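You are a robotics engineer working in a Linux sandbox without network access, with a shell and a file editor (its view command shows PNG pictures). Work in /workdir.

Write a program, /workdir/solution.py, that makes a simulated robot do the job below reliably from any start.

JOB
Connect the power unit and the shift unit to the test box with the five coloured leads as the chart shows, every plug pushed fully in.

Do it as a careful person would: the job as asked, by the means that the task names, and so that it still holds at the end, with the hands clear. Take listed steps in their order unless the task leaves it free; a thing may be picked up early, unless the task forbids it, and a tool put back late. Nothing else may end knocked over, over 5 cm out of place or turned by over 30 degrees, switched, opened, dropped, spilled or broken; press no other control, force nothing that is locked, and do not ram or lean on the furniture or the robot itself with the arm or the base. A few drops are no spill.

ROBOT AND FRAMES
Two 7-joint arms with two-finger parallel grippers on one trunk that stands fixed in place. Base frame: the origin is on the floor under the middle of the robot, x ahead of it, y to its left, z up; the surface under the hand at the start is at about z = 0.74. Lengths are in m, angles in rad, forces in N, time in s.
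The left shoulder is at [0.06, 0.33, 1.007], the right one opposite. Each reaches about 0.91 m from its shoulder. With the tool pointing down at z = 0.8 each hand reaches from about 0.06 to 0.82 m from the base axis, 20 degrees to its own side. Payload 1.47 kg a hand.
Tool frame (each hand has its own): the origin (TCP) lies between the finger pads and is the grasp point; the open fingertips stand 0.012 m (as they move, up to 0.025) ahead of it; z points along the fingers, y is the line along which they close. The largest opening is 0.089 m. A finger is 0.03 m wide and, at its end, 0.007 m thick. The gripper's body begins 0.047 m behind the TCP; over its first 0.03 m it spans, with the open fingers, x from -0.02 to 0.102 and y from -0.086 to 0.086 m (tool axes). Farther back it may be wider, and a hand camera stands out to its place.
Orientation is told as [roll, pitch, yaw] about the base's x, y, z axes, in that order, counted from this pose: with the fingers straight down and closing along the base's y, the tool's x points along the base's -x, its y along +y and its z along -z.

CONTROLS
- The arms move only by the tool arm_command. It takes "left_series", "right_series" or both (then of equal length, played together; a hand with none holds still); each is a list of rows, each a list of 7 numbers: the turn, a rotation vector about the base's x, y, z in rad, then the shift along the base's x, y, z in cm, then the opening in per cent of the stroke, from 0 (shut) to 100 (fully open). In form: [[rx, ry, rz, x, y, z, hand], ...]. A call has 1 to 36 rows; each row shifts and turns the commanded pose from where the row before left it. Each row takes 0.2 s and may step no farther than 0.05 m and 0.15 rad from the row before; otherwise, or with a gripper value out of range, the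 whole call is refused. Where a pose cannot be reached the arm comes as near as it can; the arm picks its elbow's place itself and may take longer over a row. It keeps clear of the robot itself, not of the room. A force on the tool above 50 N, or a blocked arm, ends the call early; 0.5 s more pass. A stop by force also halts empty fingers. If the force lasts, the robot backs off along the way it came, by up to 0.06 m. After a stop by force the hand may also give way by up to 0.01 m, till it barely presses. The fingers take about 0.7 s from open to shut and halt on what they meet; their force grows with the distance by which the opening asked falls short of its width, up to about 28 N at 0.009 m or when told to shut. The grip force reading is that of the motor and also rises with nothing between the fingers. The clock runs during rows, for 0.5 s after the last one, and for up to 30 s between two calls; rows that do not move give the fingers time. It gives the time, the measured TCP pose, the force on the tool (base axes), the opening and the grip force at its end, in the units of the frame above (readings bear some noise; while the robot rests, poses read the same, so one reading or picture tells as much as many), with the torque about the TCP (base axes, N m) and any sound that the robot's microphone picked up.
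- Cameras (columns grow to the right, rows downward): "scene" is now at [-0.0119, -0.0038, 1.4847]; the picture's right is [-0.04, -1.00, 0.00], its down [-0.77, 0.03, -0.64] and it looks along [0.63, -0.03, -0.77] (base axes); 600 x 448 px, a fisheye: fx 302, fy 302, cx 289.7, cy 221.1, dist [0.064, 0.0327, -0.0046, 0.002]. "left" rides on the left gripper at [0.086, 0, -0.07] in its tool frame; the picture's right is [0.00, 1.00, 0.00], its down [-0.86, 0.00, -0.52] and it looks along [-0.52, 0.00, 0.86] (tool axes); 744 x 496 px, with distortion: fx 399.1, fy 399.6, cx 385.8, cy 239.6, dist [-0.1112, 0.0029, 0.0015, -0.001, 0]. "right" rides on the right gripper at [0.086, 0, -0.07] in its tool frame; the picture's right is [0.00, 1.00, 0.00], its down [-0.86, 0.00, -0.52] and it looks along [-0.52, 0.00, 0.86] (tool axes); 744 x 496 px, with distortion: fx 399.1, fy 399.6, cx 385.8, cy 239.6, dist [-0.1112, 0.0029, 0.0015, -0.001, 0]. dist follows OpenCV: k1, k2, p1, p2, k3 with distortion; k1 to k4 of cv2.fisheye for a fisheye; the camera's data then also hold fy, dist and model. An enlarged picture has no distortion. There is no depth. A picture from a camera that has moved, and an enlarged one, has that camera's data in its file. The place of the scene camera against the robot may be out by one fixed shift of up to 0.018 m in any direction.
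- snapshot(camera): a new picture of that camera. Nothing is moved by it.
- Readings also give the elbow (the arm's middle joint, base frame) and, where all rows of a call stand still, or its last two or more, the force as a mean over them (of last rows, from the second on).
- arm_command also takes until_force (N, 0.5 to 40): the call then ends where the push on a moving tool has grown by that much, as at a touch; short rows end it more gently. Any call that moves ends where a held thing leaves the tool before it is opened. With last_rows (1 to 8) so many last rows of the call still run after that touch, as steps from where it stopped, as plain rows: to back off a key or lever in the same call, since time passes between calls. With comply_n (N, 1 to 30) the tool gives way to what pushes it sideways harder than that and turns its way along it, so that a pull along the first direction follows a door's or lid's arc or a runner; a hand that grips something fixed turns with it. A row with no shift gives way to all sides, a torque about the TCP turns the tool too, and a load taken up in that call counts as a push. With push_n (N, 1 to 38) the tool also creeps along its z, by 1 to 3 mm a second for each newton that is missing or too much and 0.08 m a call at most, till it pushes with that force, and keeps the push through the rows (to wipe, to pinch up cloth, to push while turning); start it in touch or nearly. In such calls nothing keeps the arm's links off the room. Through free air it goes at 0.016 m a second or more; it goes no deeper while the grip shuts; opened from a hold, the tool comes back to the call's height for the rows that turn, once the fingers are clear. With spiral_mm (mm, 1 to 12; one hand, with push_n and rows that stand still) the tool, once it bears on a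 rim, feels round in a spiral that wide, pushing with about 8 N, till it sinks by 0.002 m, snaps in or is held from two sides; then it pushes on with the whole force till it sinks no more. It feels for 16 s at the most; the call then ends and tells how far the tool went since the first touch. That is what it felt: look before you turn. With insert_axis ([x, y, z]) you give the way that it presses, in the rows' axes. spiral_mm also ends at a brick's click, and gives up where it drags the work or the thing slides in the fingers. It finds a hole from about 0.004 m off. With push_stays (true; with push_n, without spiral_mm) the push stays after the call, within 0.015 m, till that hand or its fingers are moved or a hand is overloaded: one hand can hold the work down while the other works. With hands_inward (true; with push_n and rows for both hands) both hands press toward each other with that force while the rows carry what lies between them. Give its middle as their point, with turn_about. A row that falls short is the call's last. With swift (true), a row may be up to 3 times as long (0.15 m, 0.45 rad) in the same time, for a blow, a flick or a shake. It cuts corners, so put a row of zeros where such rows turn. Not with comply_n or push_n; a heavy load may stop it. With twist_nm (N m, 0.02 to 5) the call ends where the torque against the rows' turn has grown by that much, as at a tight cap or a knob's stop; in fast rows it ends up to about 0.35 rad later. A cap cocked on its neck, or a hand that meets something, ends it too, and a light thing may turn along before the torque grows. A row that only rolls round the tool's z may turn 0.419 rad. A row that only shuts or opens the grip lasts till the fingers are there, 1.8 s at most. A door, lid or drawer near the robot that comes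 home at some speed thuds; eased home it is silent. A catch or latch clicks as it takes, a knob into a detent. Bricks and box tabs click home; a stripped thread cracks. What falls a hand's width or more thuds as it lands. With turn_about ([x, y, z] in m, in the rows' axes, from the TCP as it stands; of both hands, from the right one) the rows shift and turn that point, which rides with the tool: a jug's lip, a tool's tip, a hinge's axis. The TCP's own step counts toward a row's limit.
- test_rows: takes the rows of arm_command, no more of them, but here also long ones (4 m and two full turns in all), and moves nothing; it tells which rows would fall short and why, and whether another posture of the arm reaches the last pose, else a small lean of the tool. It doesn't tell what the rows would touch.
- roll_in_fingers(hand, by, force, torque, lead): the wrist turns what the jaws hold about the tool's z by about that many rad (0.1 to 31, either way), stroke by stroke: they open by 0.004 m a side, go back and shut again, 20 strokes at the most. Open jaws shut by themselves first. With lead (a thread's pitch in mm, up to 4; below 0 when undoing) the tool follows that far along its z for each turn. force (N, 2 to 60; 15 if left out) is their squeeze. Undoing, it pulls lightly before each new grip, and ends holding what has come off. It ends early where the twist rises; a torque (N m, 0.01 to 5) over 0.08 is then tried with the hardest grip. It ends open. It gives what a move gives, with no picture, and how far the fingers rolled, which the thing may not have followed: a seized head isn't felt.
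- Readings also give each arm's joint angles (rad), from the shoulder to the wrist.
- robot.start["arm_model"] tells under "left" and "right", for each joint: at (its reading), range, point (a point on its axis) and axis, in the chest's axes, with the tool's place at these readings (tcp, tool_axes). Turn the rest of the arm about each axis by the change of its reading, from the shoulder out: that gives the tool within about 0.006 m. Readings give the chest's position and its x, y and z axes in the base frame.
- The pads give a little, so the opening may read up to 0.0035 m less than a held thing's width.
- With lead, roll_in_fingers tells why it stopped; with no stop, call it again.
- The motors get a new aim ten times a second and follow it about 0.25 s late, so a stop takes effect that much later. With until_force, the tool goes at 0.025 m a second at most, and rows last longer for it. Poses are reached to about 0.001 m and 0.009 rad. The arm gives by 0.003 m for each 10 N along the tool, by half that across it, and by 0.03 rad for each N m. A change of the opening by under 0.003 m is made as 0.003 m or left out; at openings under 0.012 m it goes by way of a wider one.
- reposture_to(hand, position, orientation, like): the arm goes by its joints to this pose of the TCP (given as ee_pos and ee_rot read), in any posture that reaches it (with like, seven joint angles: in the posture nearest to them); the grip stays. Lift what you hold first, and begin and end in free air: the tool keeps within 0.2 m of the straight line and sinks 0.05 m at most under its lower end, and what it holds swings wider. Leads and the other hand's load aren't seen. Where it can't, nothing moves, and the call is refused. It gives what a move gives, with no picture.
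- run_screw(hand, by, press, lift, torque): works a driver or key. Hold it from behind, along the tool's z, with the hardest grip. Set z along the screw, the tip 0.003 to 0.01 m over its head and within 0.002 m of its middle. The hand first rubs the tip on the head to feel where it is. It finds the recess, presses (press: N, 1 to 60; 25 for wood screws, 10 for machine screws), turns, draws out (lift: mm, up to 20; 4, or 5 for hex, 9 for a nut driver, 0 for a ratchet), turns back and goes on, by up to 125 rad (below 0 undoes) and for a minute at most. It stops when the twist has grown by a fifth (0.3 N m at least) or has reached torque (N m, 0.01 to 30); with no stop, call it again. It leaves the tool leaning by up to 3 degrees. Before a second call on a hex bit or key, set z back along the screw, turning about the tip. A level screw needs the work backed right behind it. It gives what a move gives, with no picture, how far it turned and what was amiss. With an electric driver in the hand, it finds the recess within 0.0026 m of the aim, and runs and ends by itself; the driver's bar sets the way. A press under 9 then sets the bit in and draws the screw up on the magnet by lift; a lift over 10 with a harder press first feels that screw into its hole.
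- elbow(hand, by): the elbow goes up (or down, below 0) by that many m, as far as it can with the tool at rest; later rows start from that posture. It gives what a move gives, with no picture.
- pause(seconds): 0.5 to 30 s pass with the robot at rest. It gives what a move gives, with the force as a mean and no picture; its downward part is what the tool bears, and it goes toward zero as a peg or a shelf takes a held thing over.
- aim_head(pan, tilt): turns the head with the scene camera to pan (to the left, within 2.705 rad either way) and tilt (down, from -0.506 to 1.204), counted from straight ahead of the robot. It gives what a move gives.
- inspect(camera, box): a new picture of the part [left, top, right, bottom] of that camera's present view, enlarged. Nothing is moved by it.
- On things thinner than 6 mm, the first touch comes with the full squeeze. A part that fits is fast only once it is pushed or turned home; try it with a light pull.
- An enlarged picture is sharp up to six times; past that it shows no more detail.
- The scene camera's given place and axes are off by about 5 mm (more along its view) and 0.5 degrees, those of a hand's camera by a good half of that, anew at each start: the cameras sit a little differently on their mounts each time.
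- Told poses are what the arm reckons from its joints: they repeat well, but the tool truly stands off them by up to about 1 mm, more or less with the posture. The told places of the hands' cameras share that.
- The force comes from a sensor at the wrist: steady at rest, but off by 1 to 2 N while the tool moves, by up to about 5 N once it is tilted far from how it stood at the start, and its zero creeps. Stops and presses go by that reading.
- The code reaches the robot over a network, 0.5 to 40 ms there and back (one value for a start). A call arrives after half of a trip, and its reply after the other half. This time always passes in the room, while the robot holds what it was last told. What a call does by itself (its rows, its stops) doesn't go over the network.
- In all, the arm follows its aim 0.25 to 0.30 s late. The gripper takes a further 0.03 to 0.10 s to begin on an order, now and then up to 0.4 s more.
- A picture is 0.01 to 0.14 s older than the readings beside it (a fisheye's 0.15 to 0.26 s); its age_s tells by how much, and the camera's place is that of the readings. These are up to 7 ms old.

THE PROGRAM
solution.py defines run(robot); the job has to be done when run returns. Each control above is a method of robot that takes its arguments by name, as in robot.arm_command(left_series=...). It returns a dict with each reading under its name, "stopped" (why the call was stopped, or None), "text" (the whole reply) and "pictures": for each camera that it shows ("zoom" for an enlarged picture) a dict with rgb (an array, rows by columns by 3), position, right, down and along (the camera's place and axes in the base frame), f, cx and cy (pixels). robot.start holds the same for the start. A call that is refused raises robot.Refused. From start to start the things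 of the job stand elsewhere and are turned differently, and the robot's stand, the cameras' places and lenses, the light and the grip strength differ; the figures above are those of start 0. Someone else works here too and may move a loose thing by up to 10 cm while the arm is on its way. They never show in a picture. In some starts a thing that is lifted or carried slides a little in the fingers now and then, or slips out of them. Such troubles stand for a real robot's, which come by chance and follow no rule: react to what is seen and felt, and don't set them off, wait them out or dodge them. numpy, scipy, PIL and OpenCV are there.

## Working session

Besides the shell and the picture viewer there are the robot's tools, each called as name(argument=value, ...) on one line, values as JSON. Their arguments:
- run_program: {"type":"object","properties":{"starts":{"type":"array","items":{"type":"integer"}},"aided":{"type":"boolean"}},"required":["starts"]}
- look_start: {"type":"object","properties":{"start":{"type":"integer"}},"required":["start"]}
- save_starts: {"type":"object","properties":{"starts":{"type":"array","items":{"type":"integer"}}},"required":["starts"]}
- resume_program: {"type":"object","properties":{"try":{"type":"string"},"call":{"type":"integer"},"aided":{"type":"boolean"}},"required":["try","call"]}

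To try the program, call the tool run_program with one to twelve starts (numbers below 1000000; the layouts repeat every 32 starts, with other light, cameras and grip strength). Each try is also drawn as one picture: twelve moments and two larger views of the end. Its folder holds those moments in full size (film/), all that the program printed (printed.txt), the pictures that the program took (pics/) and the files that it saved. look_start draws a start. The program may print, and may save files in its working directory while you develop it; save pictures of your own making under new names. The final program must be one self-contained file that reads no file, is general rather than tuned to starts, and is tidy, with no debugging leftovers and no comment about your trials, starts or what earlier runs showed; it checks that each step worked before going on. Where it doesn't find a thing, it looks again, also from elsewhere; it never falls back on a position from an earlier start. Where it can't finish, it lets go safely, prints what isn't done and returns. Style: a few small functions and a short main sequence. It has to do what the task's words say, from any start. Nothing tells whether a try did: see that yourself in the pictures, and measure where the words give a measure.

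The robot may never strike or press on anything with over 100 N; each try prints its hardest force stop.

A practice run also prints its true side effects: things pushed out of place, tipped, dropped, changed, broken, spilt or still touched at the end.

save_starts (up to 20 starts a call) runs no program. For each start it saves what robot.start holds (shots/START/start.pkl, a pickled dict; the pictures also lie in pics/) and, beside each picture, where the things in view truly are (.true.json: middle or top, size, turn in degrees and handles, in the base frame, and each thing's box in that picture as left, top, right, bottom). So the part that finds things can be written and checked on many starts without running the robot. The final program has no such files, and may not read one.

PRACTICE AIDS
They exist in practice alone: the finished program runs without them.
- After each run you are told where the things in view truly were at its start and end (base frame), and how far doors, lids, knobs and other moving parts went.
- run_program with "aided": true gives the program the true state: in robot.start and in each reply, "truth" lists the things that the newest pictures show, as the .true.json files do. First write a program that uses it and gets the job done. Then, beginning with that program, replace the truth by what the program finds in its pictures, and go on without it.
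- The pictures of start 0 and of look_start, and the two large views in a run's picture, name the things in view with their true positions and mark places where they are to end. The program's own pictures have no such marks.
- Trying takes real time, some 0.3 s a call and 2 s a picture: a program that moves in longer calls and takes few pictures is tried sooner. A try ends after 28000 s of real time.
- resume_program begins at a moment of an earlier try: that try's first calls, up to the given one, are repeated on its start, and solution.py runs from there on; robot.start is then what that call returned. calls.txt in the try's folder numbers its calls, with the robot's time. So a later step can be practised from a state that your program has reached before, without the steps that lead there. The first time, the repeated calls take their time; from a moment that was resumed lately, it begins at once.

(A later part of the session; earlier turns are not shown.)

```bash
cd /workdir && wc -l src/*.py && cat src/10_base.py src/20_panel.py
```

```text
  216 src/10_base.py
  121 src/20_panel.py
   77 src/30_chart.py
  166 src/40_plugs.py
  319 src/50_plan.py
  244 src/60_hands.py
   61 src/90_main.py
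 1204 total
"""Connect the power unit and the shift unit to the test box as the chart shows."""
from collections import namedtuple
from contextlib import suppress
from functools import lru_cache

import cv2
import numpy as np
from scipy.optimize import least_squares, linear_sum_assignment, minimize
from scipy.spatial.distance import cdist
from scipy.spatial.transform import Rotation

BENCH = 0.74
UP = np.array([0.0, 0.0, 1.0])
NOWHERE = np.zeros((0, 3))
SIDES = {"left": 1, "right": -1}
STROKE = 0.0888                               # opening of the fingers at 100 per cent
REACH = 0.025                                 # fingertips ahead of the TCP, nearly shut
BODY = np.array([0.036, 0.018, 0.014])        # a plug's body: length, width, height
TIP = 0.030                                   # from the middle of the body to the end of the nose
CABLE = 0.36                                  # length of a lead between its plugs
SOCKET_HEIGHT = 0.042
CHART_LEAN = 0.3
FINGERS = 0.026                               # opening with which the fingers straddle a plug
SHUT = 0.001                                  # opening of shut fingers that hold nothing
ASKEW = 1.2                                   # a plug turned farther than this is first laid straighter
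CARRY = BENCH + 0.10                          # height of the TCP that clears the plugs in their sockets
HOVER = BENCH + 0.16
ELBOW_OUT = [0.75, -1.2, -0.8, 2.4, -0.75, 1.75, -2.85]   # joint angles of either arm at rest beside the trunk
COLOURS = {"red": (0.9, 0.2, 0.2), "yellow": (1.0, 0.85, 0.15), "blue": (0.15, 0.4, 0.9),
           "white": (1.0, 1.0, 1.0), "black": (0.15, 0.15, 0.15)}


class Trouble(Exception):
    """The job cannot go on."""


# ---------------------------------------------------------------- geometry

def turn(yaw, pitch=0.0):
    """Axes with x along the heading."""
    return Rotation.from_euler("yz", [pitch, yaw]).as_matrix()


def tool_axes(yaw, pitch=0.0):
    return turn(yaw, pitch) * [-1, 1, -1]


def wrapped(angle):
    return (angle + np.pi) % (2 * np.pi) - np.pi


def lattice(*ranges):
    """All combinations of the given x, y and z values, as an array of points."""
    return np.stack(np.meshgrid(*map(np.atleast_1d, ranges), indexing="ij"), -1)


def patch(back, front, right, left, step):
    """A level grid of points."""
    return lattice(np.arange(back, front, step), np.arange(right, left, step), 0)[:, :, 0]


def ramp(values, middle, half):
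    """A soft step from 0 to 1."""
    return np.clip((values - middle) / (2 * half) + 0.5, 0, 1)


def span(half, step):
    return np.arange(-round(half / step), round(half / step) + 1) * step


class Frame:
    """A place with a heading: x ahead, y to the left, z up."""

    def __init__(self, place, yaw):
        self.place, self.yaw = np.array(place, float), float(yaw)

    def world(self, local):
        return self.place + np.asarray(local, float) @ turn(self.yaw).T

    def local(self, points):
        return (points - self.place) @ turn(self.yaw)

    def shifted(self, *local):
        return Frame(self.world(local), self.yaw)


class View:
    """An enlarged (undistorted) picture with its camera."""

    def __init__(self, picture):
        self.rgb = picture["rgb"].astype(np.float32)
        self.told = np.array(picture["position"]), np.column_stack(
            [picture["right"], picture["down"], picture["along"]])
        self.f, self.middle = picture["f"], np.array([picture["cx"], picture["cy"]])
        self.correct(np.zeros(6))

    def correct(self, mount):
        """Apply the error of the camera's mount: a shift and a turn in its own axes."""
        place, axes = self.told
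        self.place = place + axes @ mount[:3]
        self.axes = axes @ Rotation.from_rotvec(mount[3:]).as_matrix()
        return self

    def pixels(self, points):
        local = (points - self.place) @ self.axes
        return self.middle + self.f * local[..., :2] / np.maximum(local[..., 2:], 1e-6)

    def on_level(self, pixels, z):
        rays = np.insert((pixels - self.middle) / self.f, 2, 1.0, axis=-1) @ self.axes.T
        return self.place + rays * (z - self.place[2]) / rays[..., 2:]

    def sample(self, image, points, outside=0.0):
        at = self.pixels(points).astype(np.float32)
        flat = at.reshape(len(at), -1, 2)
        values = cv2.remap(image, flat, None, cv2.INTER_LINEAR, borderValue=(outside,) * 4)
        return values.reshape(at.shape[:-1] + image.shape[2:])


# ---------------------------------------------------------------- the robot

class Hand:
    """One arm with its gripper and its camera."""

    def __init__(self, robot, side):
        self.robot, self.side, self.sign = robot, side, SIDES[side]
        self.opening, self.mount, self.heard = STROKE, np.zeros(6), []
        self.read(robot.start)
        self.lens = lens = robot.start["pictures"][side]
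        self.eye = (lens["position"] - self.place) @ self.axes
        self.eye_axes = self.axes.T @ np.column_stack([lens["right"], lens["down"], lens["along"]])

    def read(self, reply):
        self.place = np.array(reply[self.side + "_ee_pos"])
        self.axes = Rotation.from_euler("xyz", reply[self.side + "_ee_rot"]).as_matrix() * [-1, 1, -1]
        self.width, self.force = reply[self.side + "_grip_width"], np.array(reply[self.side + "_force"])
        self.elbow, self.stopped = reply[self.side + "_elbow"], reply["stopped"]
        self.heard += [line for line in reply["text"].splitlines() if line.startswith("heard")]

    def row(self, rotation=(0, 0, 0), shift=(0, 0, 0)):
        return [*map(float, rotation), *(100 * float(v) for v in shift), 100 * self.opening / STROKE]

    def rows(self, poses, step=0.045):
        rows, (place, axes) = [], (self.place, self.axes)
        for new_place, new_axes in poses:
            shift, rotation = new_place - place, Rotation.from_matrix(new_axes @ axes.T).as_rotvec()
            count = int(max(np.linalg.norm(shift) / step, np.linalg.norm(rotation) / 0.14)) + 1
            rows += [self.row(rotation / count, shift / count)] * count
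            place, axes = new_place, new_axes
        return rows

    def play(self, rows, **options):
        """Run the rows; false if they were stopped."""
        for first in range(0, len(rows), 36):
            self.read(self.robot.arm_command(**{self.side + "_series": rows[first:first + 36]}, **options))
            if self.stopped:
                return False
        return True

    def go(self, *poses, step=0.045, **options):
        """Go through the poses and settle; false if the last one is not reached."""
        done = self.play(self.rows(poses, step) + [self.row()], **options)
        place, axes = poses[-1]
        astray = Rotation.from_matrix(axes @ self.axes.T).magnitude()
        return done and np.linalg.norm(place - self.place) < 0.004 and astray < 0.04

    def reaches(self, *poses):
        rows = self.rows(poses, step=0.5)
        series = {self.side + "_series": rows}
        return len(rows) <= 36 and "every row is in reach" in self.robot.test_rows(**series)["text"]

    def shift(self, by, **options):
        return self.go((self.place + by, self.axes), **options)

    def grip(self, opening):
        self.opening = opening
        self.play([self.row()] * 2)

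    def aimed(self, target, distance, yaw, pitch, slant=0.0):
        """The pose from which the camera sees the target, slant away from its middle."""
        axes = tool_axes(yaw, pitch)
        sight = self.eye_axes @ [0, np.sin(slant), np.cos(slant)]
        return target - axes @ (self.eye + distance * sight), axes

    def look(self, points):
        """A picture that holds the points, as large as may be."""
        local = ((points.reshape(-1, 3) - self.place) @ self.axes - self.eye) @ self.eye_axes
        flat = np.clip(local[:, :2] / np.maximum(local[:, 2:], 1e-3), -1.3, 1.3)
        flat *= 1 + self.lens["dist"][0] * np.minimum((flat ** 2).sum(1, keepdims=True), 2)
        pixels = flat * self.lens["f"] + [self.lens["cx"], self.lens["cy"]]
        size = np.array(self.lens["rgb"].shape[1::-1])
        low, high = np.clip(pixels.min(0), 0, size - 60), np.clip(pixels.max(0), 60, size)
        reply = self.robot.inspect(camera=self.side, box=[int(v) for v in (*low, *high)])
        return View(reply["pictures"]["zoom"]).correct(self.mount)

    def step_aside(self):
        """Go to rest beside the trunk, with the elbow out."""
        self.opening = STROKE if self.place[2] > BENCH + 0.15 else self.opening
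        rest = np.array([0.30, 0.48 * self.sign, BENCH + 0.27])
        above = np.array([*self.place[:2], max(self.place[2], BENCH + 0.2)])
        self.go((above, self.axes), (rest, tool_axes(0)))
        if self.elbow[1] * self.sign < 0.4:
            with suppress(self.robot.Refused):
                self.read(self.robot.reposture_to(
                    hand=self.side, position=rest.tolist(), orientation=[0, 0, 0], like=ELBOW_OUT))


def head_view(robot, target, half_angle):
    """Turn the head to the target and enlarge what lies round it."""
    lens = robot.start["pictures"]["scene"]
    way = target - lens["position"]
    robot.aim_head(pan=float(np.arctan2(way[1], way[0])), tilt=float(np.arctan2(-way[2], np.hypot(*way[:2]))))
    robot.pause(seconds=0.5)
    half = lens["f"] * half_angle
    box = [lens["cx"] - half, lens["cy"] - half, lens["cx"] + half, lens["cy"] + half]
    return View(robot.inspect(camera="scene", box=[int(v) for v in box])["pictures"]["zoom"])


# ---------------------------------------------------------------- colours

def tints(view, mat_points):
    """Redness, blueness and brightness (logarithmic) against the mat of the bench."""
    logs = np.log(cv2.GaussianBlur(view.rgb, (0, 0), 0.8) + 4)
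    seen = view.sample(logs, mat_points, np.nan).reshape(-1, 3)
    seen = seen[np.isfinite(seen).all(1)]
    green = seen[abs(seen @ [-1, 2, -1] - 0.39) < 0.15]
    red, green, blue = cv2.split(logs - np.median(green if len(green) else seen, axis=0))
    return cv2.merge([red - green, blue - green, green])


def blobs(mask):
    """The connected parts of a mask, the largest first."""
    count, labels, stats, _ = cv2.connectedComponentsWithStats(mask.astype(np.uint8), connectivity=4)
    return (labels == k for k in 1 + np.argsort(-stats[1:, cv2.CC_STAT_AREA]))


# ---------------------------------------------------------------- the boxes and their sockets

def find_test_box(robot):
    """The frame at the foot of the teal box's front, roughly."""
    for y in (0.0, 0.3, -0.3):
        view = head_view(robot, np.array([0.55, y, BENCH]), 0.5)
        points = lattice(np.arange(0.3, 0.9, 0.002), y + span(0.4, 0.002), BENCH)[:, :, 0]
        red, blue, _ = cv2.split(view.sample(tints(view, points), points))
        teal = next(blobs((red < -0.15) & (blue > 0.07) & (blue < 0.35)), None)
        if teal is None or teal.sum() < 4000 or teal[:, [0, -1]].any():
            continue
        columns = np.flatnonzero(teal.any(0))[10:-10]
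        back = points[len(teal) - 1 - teal[::-1].argmax(0)[columns], columns]
        frame = Frame([0, 0, BENCH], -np.arctan(np.polyfit(back[:, 1], back[:, 0], 1)[0]))
        local = frame.local(points[teal])
        front = np.percentile(local[:, 0], 0.3)
        foot = local[local[:, 0] < front + 0.015, 1]
        return frame.shifted(front, (foot.min() + foot.max()) / 2, 0)
    raise Trouble("the test box is not to be seen")


def face_points(frame, half_width, half_height, step, lean=0.0):
    """A grid on an upright or leaning front, laid out as one sees it."""
    grid = lattice(0, -span(half_width, step), -span(half_height, step))[0].swapaxes(0, 1)
    return frame.world(grid @ turn(0, lean).T)


def find_rims(view, face, half_width, depths=(0.0,)):
    """Pixels of the bright socket rims on the front of a box, from left to right."""
    step, grey, best = 0.00025, view.rgb.min(2), []
    y, z = np.abs(np.meshgrid(span(0.010, step), span(0.008, step)))
    edge = np.maximum(y - 0.0065, z - 0.0045)
    template = (np.exp(-(edge / 0.0006) ** 2) - 0.1 * (edge < 0)).astype(np.float32)
    for depth in depths:
        points = face_points(face.shifted(depth, 0, 0), half_width + 0.010, 0.022, step)
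        match = cv2.matchTemplate(view.sample(grey, points), template, cv2.TM_CCOEFF_NORMED)
        points = points[len(y) // 2:, y.shape[1] // 2:]
        rims = []
        for row, column in np.argwhere((match > 0.55) & (match == cv2.dilate(match, np.ones((81, 81))))):
            near = np.s_[max(row - 2, 0):row + 3, max(column - 2, 0):column + 3]
            weights = np.maximum(match[near] - 0.8 * match[row, column], 0)
            middle = np.tensordot(weights, points[near][:len(weights), :weights.shape[1]], 2) / weights.sum()
            rims.append((column, match[row, column], view.pixels(middle)))
        best = max(best, rims, key=lambda found: sum(rim[1] for rim in found))
    return np.array([rim[2] for rim in sorted(best, key=lambda rim: rim[0])])


def row_frame(places):
    """The frame in the middle of a row of sockets, heading into the box."""
    return Frame(places.mean(0), -np.arctan(np.polyfit(places[:, 1], places[:, 0], 1)[0]))


def sight_sockets(hand, face, counts, half_width, angles):
    """Look at a box from several angles; gives (view, rim pixels) for each good look."""
    sightings = []
    for yaw, pitch, slant in angles:
        hand.go(hand.aimed(face.place, 0.19, face.yaw + yaw, pitch, slant))
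        view = hand.look(face_points(face, half_width + 0.02, 0.035, 0.005))
        rims = find_rims(view, face, half_width, span(0.006 if sightings else 0.03, 0.006))
        if len(rims) in counts:
            counts = [len(rims)]
            sightings.append((view, rims))
            face = row_frame(view.on_level(rims, BENCH + SOCKET_HEIGHT))
    if len(sightings) < 2:
        raise Trouble("the sockets of a box are not to be seen")
    return sightings


def adjust(boxes):
    """Fit the sockets' places and the mount errors of both cameras to all sightings."""
    guesses = [sightings[0][1].on_level(sightings[0][2], BENCH + SOCKET_HEIGHT) for sightings in boxes]
    cuts = np.cumsum([len(guess) for guess in guesses])[:-1]

    def misfit(values):
        mounts, places = values[:12].reshape(2, 6), values[12:].reshape(-1, 3)
        errors = [(mounts / np.repeat([0.004, 0.006], 3)).ravel(), (places[:, 2] - BENCH - SOCKET_HEIGHT) / 0.002]
        for sightings, sockets in zip(boxes, np.split(places, cuts)):
            for hand, view, rims in sightings:
                hand.mount = mounts[int(hand.sign < 0)].copy()
                errors.append((view.correct(hand.mount).pixels(sockets) - rims).ravel() / view.f / 0.002)
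        return np.concatenate(errors)

    fit = least_squares(misfit, np.r_[np.zeros(12), np.concatenate(guesses).ravel()], x_scale=0.001, loss="soft_l1")
    misfit(fit.x)
    return np.split(fit.x[12:].reshape(-1, 3), cuts)


def survey_boxes(hands, foot):
    """Both hands look at the test box, and each at the unit on its side."""
    frontal, steep = (0, -0.55, 0), (0, 0, 0.14)
    face, test_box, units = foot.shifted(0, 0, SOCKET_HEIGHT), [], []
    for hand in hands:
        hand.go((face.world([-0.1, 0.1 * hand.sign, 0.15]), tool_axes(face.yaw)))
        seen = sight_sockets(hand, face, [5], 0.125, [frontal, (0.55, -0.3, 0), (-0.55, -0.3, 0), steep])
        test_box += [(hand, *sighting) for sighting in seen]
        face = row_frame(seen[0][0].on_level(seen[0][1], BENCH + SOCKET_HEIGHT))
        seen = sight_sockets(hand, face.shifted(0, 0.24 * hand.sign, 0), [2, 3], 0.095, [frontal, steep])
        units.append([(hand, *sighting) for sighting in seen])
        hand.step_aside()
    boxes = [test_box, *units]
    return boxes, adjust(boxes)
```

```bash
cd /workdir && cat src/50_plan.py
```

```text
# ---------------------------------------------------------------- what lies where

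class Job:
    """The hands, the sockets, and the leads as they were last seen."""

    def __init__(self, hands, panel, wiring):
        self.hands, self.panel, self.wiring = hands, panel, wiring
        self.pushed = {}                      # sockets pushed into, with the gap first seen afterwards
        self.filled, self.proud, self.loose, self.cables = set(), {}, [], {}
        self.setbacks = []                    # for each attempt that didn't plug in: the plug and the grasp

    def open_sockets(self, colour):
        return [socket for socket, its in self.wiring.items() if its == colour and socket not in self.filled]

    def plugs(self):
        return self.loose + [seated(self.wiring[socket], socket) for socket in self.filled]

    def outlines_but(self, plug):
        others = [other for other in self.plugs()
                  if other.colour != plug.colour or np.linalg.norm(other.place - plug.place) > 0.012]
        return np.vstack([NOWHERE] + [other.outline() for other in others])

    def socket_for(self, plug):
        """The left plug of a lead goes to its left socket."""
        mates = [other for other in self.loose if other.colour == plug.colour and other is not plug]
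        sockets = sorted(self.open_sockets(plug.colour), key=lambda socket: socket.place[1])
        if mates:
            return sockets[int(plug.place[1] > mates[0].place[1])]
        return min(sockets, key=lambda socket: np.linalg.norm(socket.place - plug.place))

    def cable(self, sight, colour, grid):
        """Points of a lead's cable over a grid on the bench; it hangs higher near its sockets."""
        ends = [socket.place for socket in self.filled if self.wiring[socket] == colour]
        away = np.min([np.linalg.norm(grid - end, axis=-1) for end in ends], axis=0) if ends else 1
        heights = np.interp(away, [0.07, 0.16], [SOCKET_HEIGHT, 0.022 if len(ends) == 2 else 0.004])
        return sight.cable(colour, grid + np.multiply.outer(heights, UP))

    def on_bench(self, view, grid):
        sight = Sight(view, grid[::3, ::3])
        sight.erase_beyond(self.panel.shifted(-0.003, 0, 0.01))
        for socket in self.filled:
            sight.erase(seated(self.wiring[socket], socket))
        return sight

    def check_sockets(self, hand):
        """See which sockets on this hand's side hold their plug, and which plugs stand proud."""
        sockets = [socket for socket in self.pushed if (self.panel.local(socket.place)[1] + 0.02) * hand.sign > 0]
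        if not sockets:
            return
        row = self.panel.shifted(0, 0, SOCKET_HEIGHT)
        view = hand.look(row.world(lattice([-0.07, 0.01], hand.sign * np.array([-0.03, 0.33]), 0)))
        sight = Sight(view, self.panel.world(patch(-0.1, 0, -0.4, 0.4, 0.005)))
        sight.erase_beyond(row.shifted(0, 0, BODY[2] / 2))
        for socket in sockets:
            home = seated(self.wiring[socket], socket)
            plug, rating = polish(sight.judge(home), home)
            gap, aside, _ = -home.frame.local(plug.place)
            print('   check', plug.colour, round(1000 * gap, 1), round(1000 * aside, 1), round(rating, 2), truth_of(home))  # DEBUG
            self.filled.discard(socket)
            self.proud.pop(socket, None)
            if rating > 0.25 and gap < 0.013 and abs(aside) < 0.006:
                self.filled.add(socket)
                self.pushed[socket] = gap if self.pushed[socket] is None else self.pushed[socket]
                if gap > min(self.pushed[socket] + 0.0009, 0.0025):
                    self.proud[socket] = gap

    def find_loose(self, sights):
        matches = [match for sight, grid in sights for colour in COLOURS if self.open_sockets(colour)
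                   for match in sight.find_all(colour, grid)]
        self.loose = []
        for plug, rating in sorted(matches, key=lambda match: -match[1]):
            mates = [other for other in self.loose if other.colour == plug.colour]
            apart = all(np.linalg.norm(other.place - plug.place) > 0.014 for other in mates)
            if rating > 0.25 and apart and len(mates) < len(self.open_sockets(plug.colour)):
                self.loose.append(plug)
                print('   loose', plug.colour, self.panel.local(plug.place)[:2], round(np.degrees(plug.frame.yaw)), round(rating, 2), truth_of(plug))  # DEBUG
                for sight, _ in sights:
                    sight.erase(plug)

    def survey(self, back=0.0, out=0.0):
        """Look at sockets, plugs and cables, with each hand above its half of the bench."""
        sights = []
        for hand in self.hands:
            hand.opening = STROKE
            middle = self.panel.world([-0.01 - back, (0.16 + out) * hand.sign, 0])
            hand.go(hand.aimed(middle, 0.34, self.panel.yaw, 0.3))
        for hand in self.hands if not (back or out) else ():
            self.check_sockets(hand)
        for hand in self.hands:
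            grid = self.panel.world(patch(-0.30, -0.012, -0.02, 0.56, 0.002) * [1, hand.sign, 1])
            sights.append((self.on_bench(hand.look(grid[::5, ::5]), grid), grid))
        self.find_loose(sights)
        self.cables = {colour: np.vstack([self.cable(sight, colour, grid) for sight, grid in sights])
                       for colour in COLOURS}

    def tried(self, plug):
        """The grasps that came to nothing on this plug about where it lies now."""
        return [grasp for earlier, grasp in self.setbacks
                if earlier.colour == plug.colour and np.linalg.norm(earlier.place - plug.place) < 0.018]

    def lost(self):
        return len(self.wiring) - len(self.filled) - len(self.loose)


# ---------------------------------------------------------------- which plug comes next

def finger_reach(points, opening=FINGERS):
    """How far the fingers stand out from their middle, at the height of each point."""
    return opening / 2 + np.interp(points[:, 2] - BENCH, [0.015, 0.02, 0.038, 0.044], [0.009, 0.014, 0.014, 0.018])


def gripper_clears(job, frame):
    """Whether the gripper, lowered with this place and heading, stays off the boxes."""
    corners = [[0.02, 0.058, 0], [0.02, -0.058, 0], [-0.1, 0.055, 0], [-0.1, -0.055, 0]]
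    return job.panel.local(frame.world(corners))[:, 0].max() < -0.001


def crowding(job, plug, points):
    """From 0 where the points leave the plug free to be taken, to 1 where they cover it."""
    if len(points) < 3:
        return 0.0
    middle = -0.005 if gripper_clears(job, plug.frame.shifted(-0.017, 0, 0)) else -0.04
    spine = plug.world([[middle + along, 0, 0] for along in (-0.009, 0, 0.009)])
    needed = np.where(points[:, 2] > BENCH + 0.009, finger_reach(points), 0.008)
    gaps = cdist(spine[:, :2], points[:, :2]).min(0) - needed
    return float(ramp(-np.sort(gaps)[2], -0.003, 0.016) ** 2)


def course(one, other):
    """How a lead will roughly lie between two plugs, from the first one on."""
    t = np.linspace(0, 1, 80)[:, None]
    weights = [1, 3, 3, 1] * t ** np.arange(4) * (1 - t) ** np.arange(3, -1, -1)
    for arm in np.arange(0.04, 0.3, 0.01):
        ends = [[-0.028, 0, 0], [-0.028 - arm, 0, 0]]
        curve = weights @ np.vstack([one.world(ends), other.world(ends[::-1])])
        if np.linalg.norm(np.diff(curve, axis=0), axis=1).sum() > CABLE:
            break
    return np.vstack([one.outline(), curve[:-16] - 0.06 * (t * (1 - t))[:-16] * UP])


def drawn_along(plug, mate, home):
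    """Where the springy lead will roughly bring a plug when its mate is carried home."""
    side = np.sign(plug.place[1] - mate.place[1])
    ahead, across = (home.place - mate.place)[:2] * [1, side]
    shift = [0.35 * ahead + 0.12 * across, side * 0.2 * (ahead + across), 0]
    return plug.moved(shift, side * (2 * ahead - 4 * across) * UP)


def next_plug(job):
    """The first plug of the order in which the leads will be least in the way."""
    homes = {plug: seated(plug.colour, job.socket_for(plug)) for plug in job.loose}

    @lru_cache(None)
    def lead(colour, moved):
        """The poses of a lead's plugs once those given have gone home, and the points that it then covers."""
        ends = {end: homes[end] if end in moved else end for end in job.plugs() if end.colour == colour}
        for end in ends if len(moved) == 1 else ():
            if end in homes and end not in moved:
                ends[end] = drawn_along(end, *moved, homes[next(iter(moved))])
        poses = list(ends.values())
        cable = [course(*poses), course(*poses[::-1])] if moved and len(poses) == 2 else [job.cables[colour]]
        return ends, np.vstack([pose.outline() for pose in poses] + cable)

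    @lru_cache(None)
    def hindrance(plug, own_moved, colour, moved):
        pose, (ends, points) = lead(plug.colour, own_moved)[0][plug], lead(colour, moved)
        waiting = [end for end in ends if end in homes and end not in moved]
        if colour != plug.colour:
            return crowding(job, pose, points) + 0.1 * (len(waiting) == 1)
        cost = 0.1 * (not gripper_clears(job, pose.frame.shifted(-0.017, 0, 0)))
        for end, mate in ends.items():
            if end is not plug:
                cost += crowding(job, pose, mate.outline() if end in waiting else course(mate, pose))
        return cost + np.linalg.norm(homes[plug].place - plug.place) * (len(waiting) == 2)

    @lru_cache(None)
    def effort(moved):
        options, parts = [], {colour: frozenset(end for end in moved if end.colour == colour) for colour in COLOURS}
        for k, plug in enumerate(job.loose):
            if plug not in moved:
                cost = sum(hindrance(plug, parts[plug.colour], *part) for part in parts.items())
                cost += 0 if moved else 0.15 * len(job.tried(plug)) ** 2
                options.append((cost + effort(moved | {plug})[0], k))
        return min(options, default=(0.0, None))

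    print('   effort', effort(frozenset()))  # DEBUG
    return job.loose[effort(frozenset())[1]]


# ---------------------------------------------------------------- where to take it

# A grasp's use: "insert" or "lift" by the body, "drag" by the tail, or "slide" with shut fingers on its top.
Grasp = namedtuple("Grasp", "use frame opening height entry")


def other_cables(job, sight, plug, tail, grid):
    """Points of all cables near a plug but its own tail."""
    others = [colour for colour in COLOURS if colour != plug.colour]
    seen = np.vstack([job.cable(sight, colour, grid) for colour in others])
    over = plug.frame.local(sight.view.on_level(sight.view.pixels(seen), BENCH + BODY[2]))
    on_top = seen[(abs(over[:, :2]) < [0.016, 0.007]).all(1)]
    sight.erase(plug, 0.001)
    own = sight.cable(plug.colour, grid + 0.004 * UP)
    own = own[cdist(own[:, :2], [frame.place[:2] for frame in tail]).min(1) > 0.006]
    return np.vstack([own, on_top] + [job.cable(sight, colour, grid) for colour in others])


def above(points, height):
    return points[points[:, 2] > BENCH + height]


def under_fingers(points, frame, opening, margin=0.0):
    along, aside, _ = abs(frame.local(points)).T
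    return points[(along < 0.0165 + margin) & (aside < finger_reach(points, opening) + margin)]


def way_in(job, frame, solid, cables):
    """The nearest place where the shut fingers get down between hanging cables to slide to the frame, or None."""
    hanging, high = above(cables, 0.012), above(solid, 0.018)
    shifts = lattice(span(0.036, 0.006), span(0.036, 0.006), 0).reshape(-1, 3)
    for shift in sorted(shifts, key=np.linalg.norm):
        entry = frame.shifted(*shift)
        if len(under_fingers(hanging, entry, 0, 0.003)) < 2 and gripper_clears(job, entry):
            if not any(len(under_fingers(high, frame.shifted(*part * shift), 0, 0.001)) for part in (0.33, 0.67, 1)):
                return entry.place
    return None


def candidates(plug, tail, flip):
    """Grasps of a plug, each with what it costs where nothing is in the way."""
    def at(along, aside, turned=0.0):
        return Frame(plug.world([along, aside, 0]), plug.frame.yaw + flip + turned)

    for along in np.arange(-0.025, 0.026, 0.004):
        use = "insert" if -0.02 < along <= 0 and abs(plug.frame.yaw) < ASKEW and not flip else "lift"
        for aside in (0, -0.002, 0.002) if along < 0.02 else ():
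            cost = 800 * abs(along + 0.005) + 4000 * abs(aside) + 60 * (use == "lift")
            yield cost, Grasp(use, at(along, aside), FINGERS, 0.002, None)
        for aside, turned in lattice([0, -0.005, 0.005], [0, -wrapped(plug.frame.yaw + flip)]).reshape(-1, 2):
            cost = 95 + 400 * abs(along) + 1000 * abs(aside) + 5 * abs(turned)
            yield cost, Grasp("slide", at(along, aside, turned), SHUT, 0.016, None)
    for k, frame in enumerate(tail[2:]):
        yield 75 + 1.5 * k, Grasp("drag", Frame(frame.place, frame.yaw + flip), 0.016, 0.0003, None)


def approaches(job, grasp, solid, cables):
    """The grasp made straight down and, under hanging cables, from beside; each with the cable points it meets."""
    points = under_fingers(cables, grasp.frame, grasp.opening)
    yield grasp, points
    high = points[:, 2] > BENCH + (0.014 if grasp.use == "drag" else 0.019)
    if high.sum() > 3 and (entry := way_in(job, grasp.frame, solid, cables)) is not None:
        yield grasp._replace(entry=entry), points[~high]


def cable_cost(plug, grasp, met, cables):
    """What the cables add to the cost of a grasp; none of them may be caught between the fingers."""
    cost = 0 if grasp.entry is None else 5 + 400 * np.linalg.norm(grasp.entry - grasp.frame.place)
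    off_bench = (met[:, 2] > BENCH + 0.009) | (abs(plug.frame.local(met))[:, :2] < [0.017, 0.008]).all(1)
    between = abs(grasp.frame.local(met)[:, 1]) < grasp.opening / 2 + 0.003
    if grasp.use == "slide":
        return cost + off_bench.sum()
    if grasp.use == "drag":
        cost += 0.5 * min(len(under_fingers(cables, grasp.frame, grasp.opening, 0.008)), 100)
    caught = (between & (off_bench | (grasp.use == "drag"))).sum()
    return cost + 300 * (caught > 3) + caught + (0.1 + 0.3 * off_bench).sum()


def plan_grasp(job, plug, tail, cables, flip):
    """The cheapest grasp that has room, or None; a kind of grasp that failed here costs more."""
    solid, least, best = job.outlines_but(plug), 300, None
    failed = [(grasp.use, grasp.entry is None) for grasp in job.tried(plug) if grasp]
    for base, plain in sorted(candidates(plug, tail, flip), key=lambda candidate: candidate[0]):
        if base >= least or len(under_fingers(solid, plain.frame, plain.opening)) or not gripper_clears(job, plain.frame):
            continue
        for grasp, met in approaches(job, plain, solid, cables):
            cost = base + cable_cost(plug, grasp, met, cables) + 40 * failed.count((grasp.use, grasp.entry is None))
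            if cost < least:
                over_cable = grasp.opening == FINGERS and len(met) > 3
                least, best = cost, grasp._replace(height=0.0055) if over_cable else grasp
    print('   grasp', best and (round(least), *(1000 * plug.frame.local(best.frame.place)[:2]).round().tolist(), best.entry is not None and (1000 * best.frame.local(best.entry)[:2]).round().tolist(), 'ok' if best.use == 'insert' else best.use), len(tail))  # DEBUG
    return best


def blocker(job, plug):
    """The filled socket whose plug has to make way because this plug can't be got at, or None."""
    tried = job.tried(plug)
    if len(tried) + 2 * sum(grasp is None for grasp in tried) < 4:
        return None
    gaps = {socket: np.linalg.norm((socket.world([-0.05, 0, 0]) - plug.place)[:2]) for socket in job.filled}
    return min((socket for socket in gaps if gaps[socket] < 0.06), key=gaps.get, default=None)


def drag_cost(job, plug, grasp, shift, solid, hanging):
    """What speaks against moving the plug by this shift without lifting it."""
    frames = [Frame(grasp.frame.place + part * shift, grasp.frame.yaw) for part in (0.25, 0.5, 0.75, 1)]
    blocked = any(len(under_fingers(solid, frame, 0)) or not gripper_clears(job, frame) for frame in frames)
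    way, tail = np.linalg.norm(shift), grasp.frame.place - plug.place
    slack = grasp.use == "drag" and shift @ tail < 0.4 * way * np.linalg.norm(tail)
    met = sum(len(under_fingers(hanging, frame, 0)) for frame in frames)
    return 3 * (blocked or slack or way < 0.02) + 0.005 * met + 2 * way


def free_spot(job, plug, yaw, grasp=None):
    """A place nearby where the plug can be taken more easily; with a grasp, one to which that drags it."""
    solid = job.outlines_but(plug)
    cables = np.vstack([points for colour, points in job.cables.items() if colour != plug.colour])
    mates = [other.place for other in job.plugs() if other.colour == plug.colour] + [plug.place]
    options = []
    for shift in lattice(span(0.1, 0.0125), span(0.1, 0.0125), 0).reshape(-1, 3):
        spot = lying(plug.colour, plug.place + shift, yaw)
        depth = -job.panel.local(spot.place)[0]
        if 0.05 < depth < 0.22 and cdist([spot.place], mates).max() < 0.3:
            cost = crowding(job, spot, solid) + crowding(job, spot, cables)
            cost += 2 * np.linalg.norm(shift) + 4 * max(depth - 0.14, 0)
            cost += not gripper_clears(job, spot.frame.shifted(0.005, 0, 0))
            cost += drag_cost(job, plug, grasp, shift, solid, above(cables, 0.012)) if grasp else 0
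            options.append((cost, spot))
    return min(options, key=lambda option: option[0], default=(0, plug))[1]
```

```bash
cd /workdir && cat src/60_hands.py
```

```text
# ---------------------------------------------------------------- handling a plug

class Hold:
    """How a plug sits in a hand."""

    def __init__(self, hand, plug):
        self.hand, self.colour, self.width = hand, plug.colour, hand.width
        self.note(plug)

    def note(self, plug):
        self.offset, self.turned = (plug.place - self.hand.place) @ self.hand.axes, self.hand.axes.T @ plug.axes

    def plug(self):
        return Plug(self.colour, self.hand.place + self.hand.axes @ self.offset, self.hand.axes @ self.turned)

    def pose(self, plug):
        """The pose of the hand that gives the held plug this one's pose."""
        axes = plug.axes @ self.turned.T
        return plug.place - axes @ self.offset, axes

    def short_of(self, home):
        return -home.frame.local(self.plug().place)[0]

    def kept(self):
        return abs(self.hand.width - self.width) < 0.002

    def usable(self):
        """Look how the plug sits now; false if it is gone or too far askew to be plugged in."""
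        plug = self.plug()
        tilt, rise = slippage(self.hand.look(plug.world(lattice(*np.outer([0.045, 0.025, 0.015], [-1, 1])))), plug)
        if not (self.kept() and -0.11 < self.turned[2, 0] + tilt < 0.45 and abs(rise) < 0.005):
            return False
        self.note(plug.moved(rise * plug.axes[:, 2], tilt * plug.axes[:, 1]))
        return True


def raised(pose, height):
    return np.array([*pose[0][:2], height]), pose[1]


def straighter(plug):
    """The heading with which to lay a plug down again."""
    yaw = plug.frame.yaw
    return yaw - np.clip(yaw, -0.9, 0.9) * (abs(yaw) > 0.6)


def choose_hand(job, plug, socket):
    """A hand that reaches the plug, and whether it takes it back to front; the other hand makes way."""
    lean = plug.place[1] + socket.place[1] + 0.2 * plug.frame.yaw
    hands = sorted(job.hands, key=lambda hand: -hand.sign * lean)
    onward = seated(plug.colour, socket) if abs(plug.frame.yaw) < ASKEW else lying("", plug.place, straighter(plug))
    for stations in ([plug, onward], [plug]):
        for flip in (0, np.pi) if abs(plug.frame.yaw) < 1.65 else (np.pi, 0):
            poses = [(station.place + 0.02 * UP, tool_axes(station.frame.yaw + flip)) for station in stations]
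            for hand, other in (hands, hands[::-1]):
                other.step_aside()
                if hand.reaches(*(way for pose in poses for way in (raised(pose, HOVER), pose))):
                    return hand, flip
    return None, 0


def close_look(job, hand, plug, flip):
    """Look at the plug from above and plan the grasp; gives the plug as seen and the grasp, or None."""
    hand.opening = FINGERS
    hand.go(raised((plug.place, tool_axes(plug.frame.yaw + flip)), HOVER))
    grid = plug.frame.world(patch(-0.16, 0.07, -0.08, 0.08, 0.0015) - BODY[2] / 2 * UP)
    sight = job.on_bench(hand.look(grid[::4, ::4]), grid)
    found, rating = either_way(sight.judge(plug), plug)
    print('   close', (1000 * plug.frame.local(found.place)[:2]).round(1), round(np.degrees(found.frame.yaw - plug.frame.yaw), 1), round(rating, 2), truth_of(found))  # DEBUG
    if rating < 0.2 or np.linalg.norm(found.place - plug.place) > 0.016:
        return plug, None
    tail, flip = sight.tail(found), np.pi * (np.cos(plug.frame.yaw + flip - found.frame.yaw) < 0)
    return found, plan_grasp(job, found, tail, other_cables(job, sight, found, tail, grid), flip)


def lower(hand, pose, height):
    """Bring the fingertips down to this height over the bench, gently at the last; false if they land early."""
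    level = BENCH + REACH + height
    rests = [rest for rest in np.linspace(0.014, 0, 8) if level + rest < hand.place[2]]
    hand.go(*(raised(pose, level + rest) for rest in rests + [0]), until_force=3.5)
    print('   down', round(hand.place[2] - level, 4), hand.stopped)  # DEBUG
    return hand.place[2] < level + 0.005


def slip_in(hand, grasp):
    """Go down beside hanging cables with the fingers shut, then push the cables aside from below."""
    axes, height = tool_axes(grasp.frame.yaw), 0.011 if grasp.use == "drag" else 0.016
    hand.opening = SHUT
    hand.go(raised((grasp.entry, axes), CARRY))
    if not lower(hand, (grasp.entry, axes), height):
        return False
    hand.go(raised((grasp.frame.place, axes), hand.place[2]), step=0.004, until_force=3.5)
    print('   swept', (1000 * grasp.frame.local(hand.place)[:2]).round(1), hand.stopped)  # DEBUG
    hand.grip(grasp.opening)
    return np.linalg.norm(grasp.frame.local(hand.place)[:2]) < 0.004


def take(hand, grasp):
    """Shut the fingers round the plug, or press them on it; false if something is in the way or nothing there."""
    pose = grasp.frame.place, tool_axes(grasp.frame.yaw)
    if grasp.entry is None:
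        hand.opening = grasp.opening
        hand.go(raised(pose, CARRY))
    elif not slip_in(hand, grasp):
        return False
    if not lower(hand, pose, grasp.height):
        return False
    if grasp.use == "slide":
        hand.shift(-0.006 * UP, step=0.002, until_force=3)
        print('   press', round(hand.place[2] - BENCH - REACH, 4), hand.stopped is not None)  # DEBUG
        return bool(hand.stopped) and hand.shift(-0.001 * UP)
    hand.grip(0)
    print('   width', hand.width)  # DEBUG
    return hand.width > 0.002


def let_go(hand, room):
    """Open the fingers by so much and draw them back; what hangs on them is given slack, or more room."""
    hand.grip(hand.opening or hand.width + room)
    for _ in range(6):
        clear = hand.place - 0.04 * hand.axes[:, 2]
        upright = tool_axes(np.arctan2(-hand.axes[1, 0], -hand.axes[0, 0]))
        hand.go((clear, hand.axes), raised((clear, upright), max(clear[2], HOVER)), until_force=3)
        if not hand.stopped:
            return
        print('   hung', hand.force, hand.place)  # DEBUG
        pull = hand.force * [1, 1, 0]
        if np.linalg.norm(pull) > 1.5:
            hand.shift(0.02 * pull / np.linalg.norm(pull), step=0.004, until_force=5)
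        else:
            hand.grip(min(hand.opening + 0.02, STROKE))
    raise Trouble(f"a lead hangs on the {hand.side} hand")


def carry(hold, plug):
    """Bring the held plug over the others to this pose; false if it snags or is lost."""
    hand, pose = hold.hand, hold.pose(plug)
    arrived = hand.go(raised((hand.place, hand.axes), CARRY), raised(pose, CARRY), pose, until_force=5)
    if not arrived: print('   carry', hand.stopped, hand.place, pose[0], hand.width)  # DEBUG
    return arrived and hold.kept()


def put_down(hold, spot):
    """Lay the plug down at the spot, or short of it if something holds it back."""
    hand, level = hold.hand, hold.pose(spot)[0][2]
    print('   park', spot.place[:2], round(np.degrees(spot.frame.yaw)))  # DEBUG
    if hold.kept() and not carry(hold, spot) and hold.kept() and hand.place[2] > level + 0.015:
        hand.go(raised((hand.place, hand.axes), level), until_force=3.5)


def roll_over(hold, spot):
    """Tip a plug that lies on its edge far enough for it to fall flat."""
    hand = hold.hand
    print('   roll')  # DEBUG
    if carry(hold, spot.moved(0.02 * UP)):
        tipped = spot.moved(0.02 * UP, -0.85 * hand.sign * spot.axes[:, 0])
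        hand.go(hold.pose(tipped), until_force=5)
        hand.shift(-0.025 * UP, until_force=3)
        hand.shift(0.003 * UP)


def push_home(hold, home, forces):
    """Feel for the hole and push, harder if need be; true once the plug snaps home."""
    hand = hold.hand
    hand.heard = []
    for force in forces:
        hand.play([hand.row()] * 2, push_n=force, spiral_mm=4, insert_axis=home.axes[:, 0].tolist(),
                  turn_about=(hold.plug().world([TIP, 0, 0]) - hand.place).tolist())
        print('   pushed', force, (1000 * home.frame.local(hold.plug().place)).round(1), hand.heard, hand.width, hand.stopped)  # DEBUG
        if any("snap" in sound for sound in hand.heard):
            return True
        if not -0.003 < hold.short_of(home) < 0.008 or not hold.kept():
            break
    return False


def insert(job, hold, socket):
    """Carry the plug to the socket and push it in; else it ends clear of the socket, still held."""
    hand, home = hold.hand, seated(hold.colour, socket)
    ahead = home.axes[:, 0]
    hand.go(raised((hand.place - 0.008 * ahead, hand.axes), CARRY), until_force=5)
    if not (hold.usable() and carry(hold, home.moved(-0.024 * ahead)) and hold.usable()):
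        return False
    hand.go(hold.pose(home.moved(-0.014 * ahead)), until_force=5)
    job.pushed[socket] = None
    if push_home(hold, home, (22, 28, 32)):
        return True
    hand.shift(-0.03 * ahead, step=0.005)
    return False


def deal_with(job, hold, plug, grasp, socket):
    """Plug it in if it is held well, else bring it to lie better; true if it is in."""
    if grasp.use in ("drag", "slide"):
        shift = free_spot(job, plug, plug.frame.yaw, grasp).place - plug.place
        hold.hand.shift(shift + 0.002 * UP * (grasp.use == "drag"), step=0.001, until_force=5)
        print('   shove', (1000 * shift[:2]).round(), (1000 * (hold.plug().place - plug.place)[:2]).round(), (hold.hand.stopped or '')[30:70])  # DEBUG
    elif abs(hold.width - BODY[2]) < 0.0015:
        roll_over(hold, free_spot(job, plug, straighter(plug)))
    elif abs(hold.width - BODY[1]) < 0.0015:
        if grasp.use == "insert" and insert(job, hold, socket):
            return True
        put_down(hold, free_spot(job, plug, straighter(plug)))
    return False


def advance(job, plug):
    """Take a loose plug and bring it a step further."""
    socket, done = job.socket_for(plug), False
    hand, flip = choose_hand(job, plug, socket)
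    print('PLUG', plug.colour, hand and hand.side, job.panel.local(plug.place)[:2], round(np.degrees(plug.frame.yaw)), '->', round(job.panel.local(socket.place)[1], 3), REC.n, 'FLIP' if flip else '')  # DEBUG
    seen, grasp = close_look(job, hand, plug, flip) if hand else (plug, None)
    if grasp:
        if take(hand, grasp):
            aside = seen.frame.local(hand.place)[1] if grasp.use in ("insert", "lift") else 0
            done = deal_with(job, Hold(hand, seen.moved(aside * seen.axes[:, 1])), seen, grasp, socket)
        let_go(hand, 0.008 if done else 0.028)
    if not done:
        job.setbacks.append((plug, grasp))


def redo(job, socket, take_out=False):
    """Push the plug in a socket home again; if it jams, or has to make way, lay it down instead."""
    home = seated(job.wiring[socket], socket)
    plug = home.moved(-job.proud.get(socket, 0) * home.axes[:, 0])
    hand = choose_hand(job, home, socket)[0]
    print('PLUG', 'unplug' if take_out else 'reseat', plug.colour, REC.n)  # DEBUG
    if hand is None:
        raise Trouble(f"no hand reaches the {plug.colour} plug in its socket")
    hand.go(raised((plug.place, tool_axes(socket.yaw)), HOVER))
    if take(hand, Grasp("insert", plug.frame.shifted(-0.006, 0, 0), 0.032, SOCKET_HEIGHT - 0.005, None)):
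        hold, job.pushed[socket] = Hold(hand, plug), None
        if take_out or (not push_home(hold, home, [25]) and hold.short_of(home) > 0.002):
            hand.shift(-0.03 * home.axes[:, 0], step=0.003)
            job.filled.discard(socket)
            spot = free_spot(job, lying(plug.colour, socket.world([-0.08, 0, 0]), 0), socket.yaw)
            put_down(hold, spot)
            job.setbacks = [(spot, None)] * 2 * take_out
    elif hand.width < 0.002:
        del job.pushed[socket]
        job.filled.discard(socket)
        job.proud.pop(socket, None)
    let_go(hand, 0.012 if socket in job.filled else 0.028)
```

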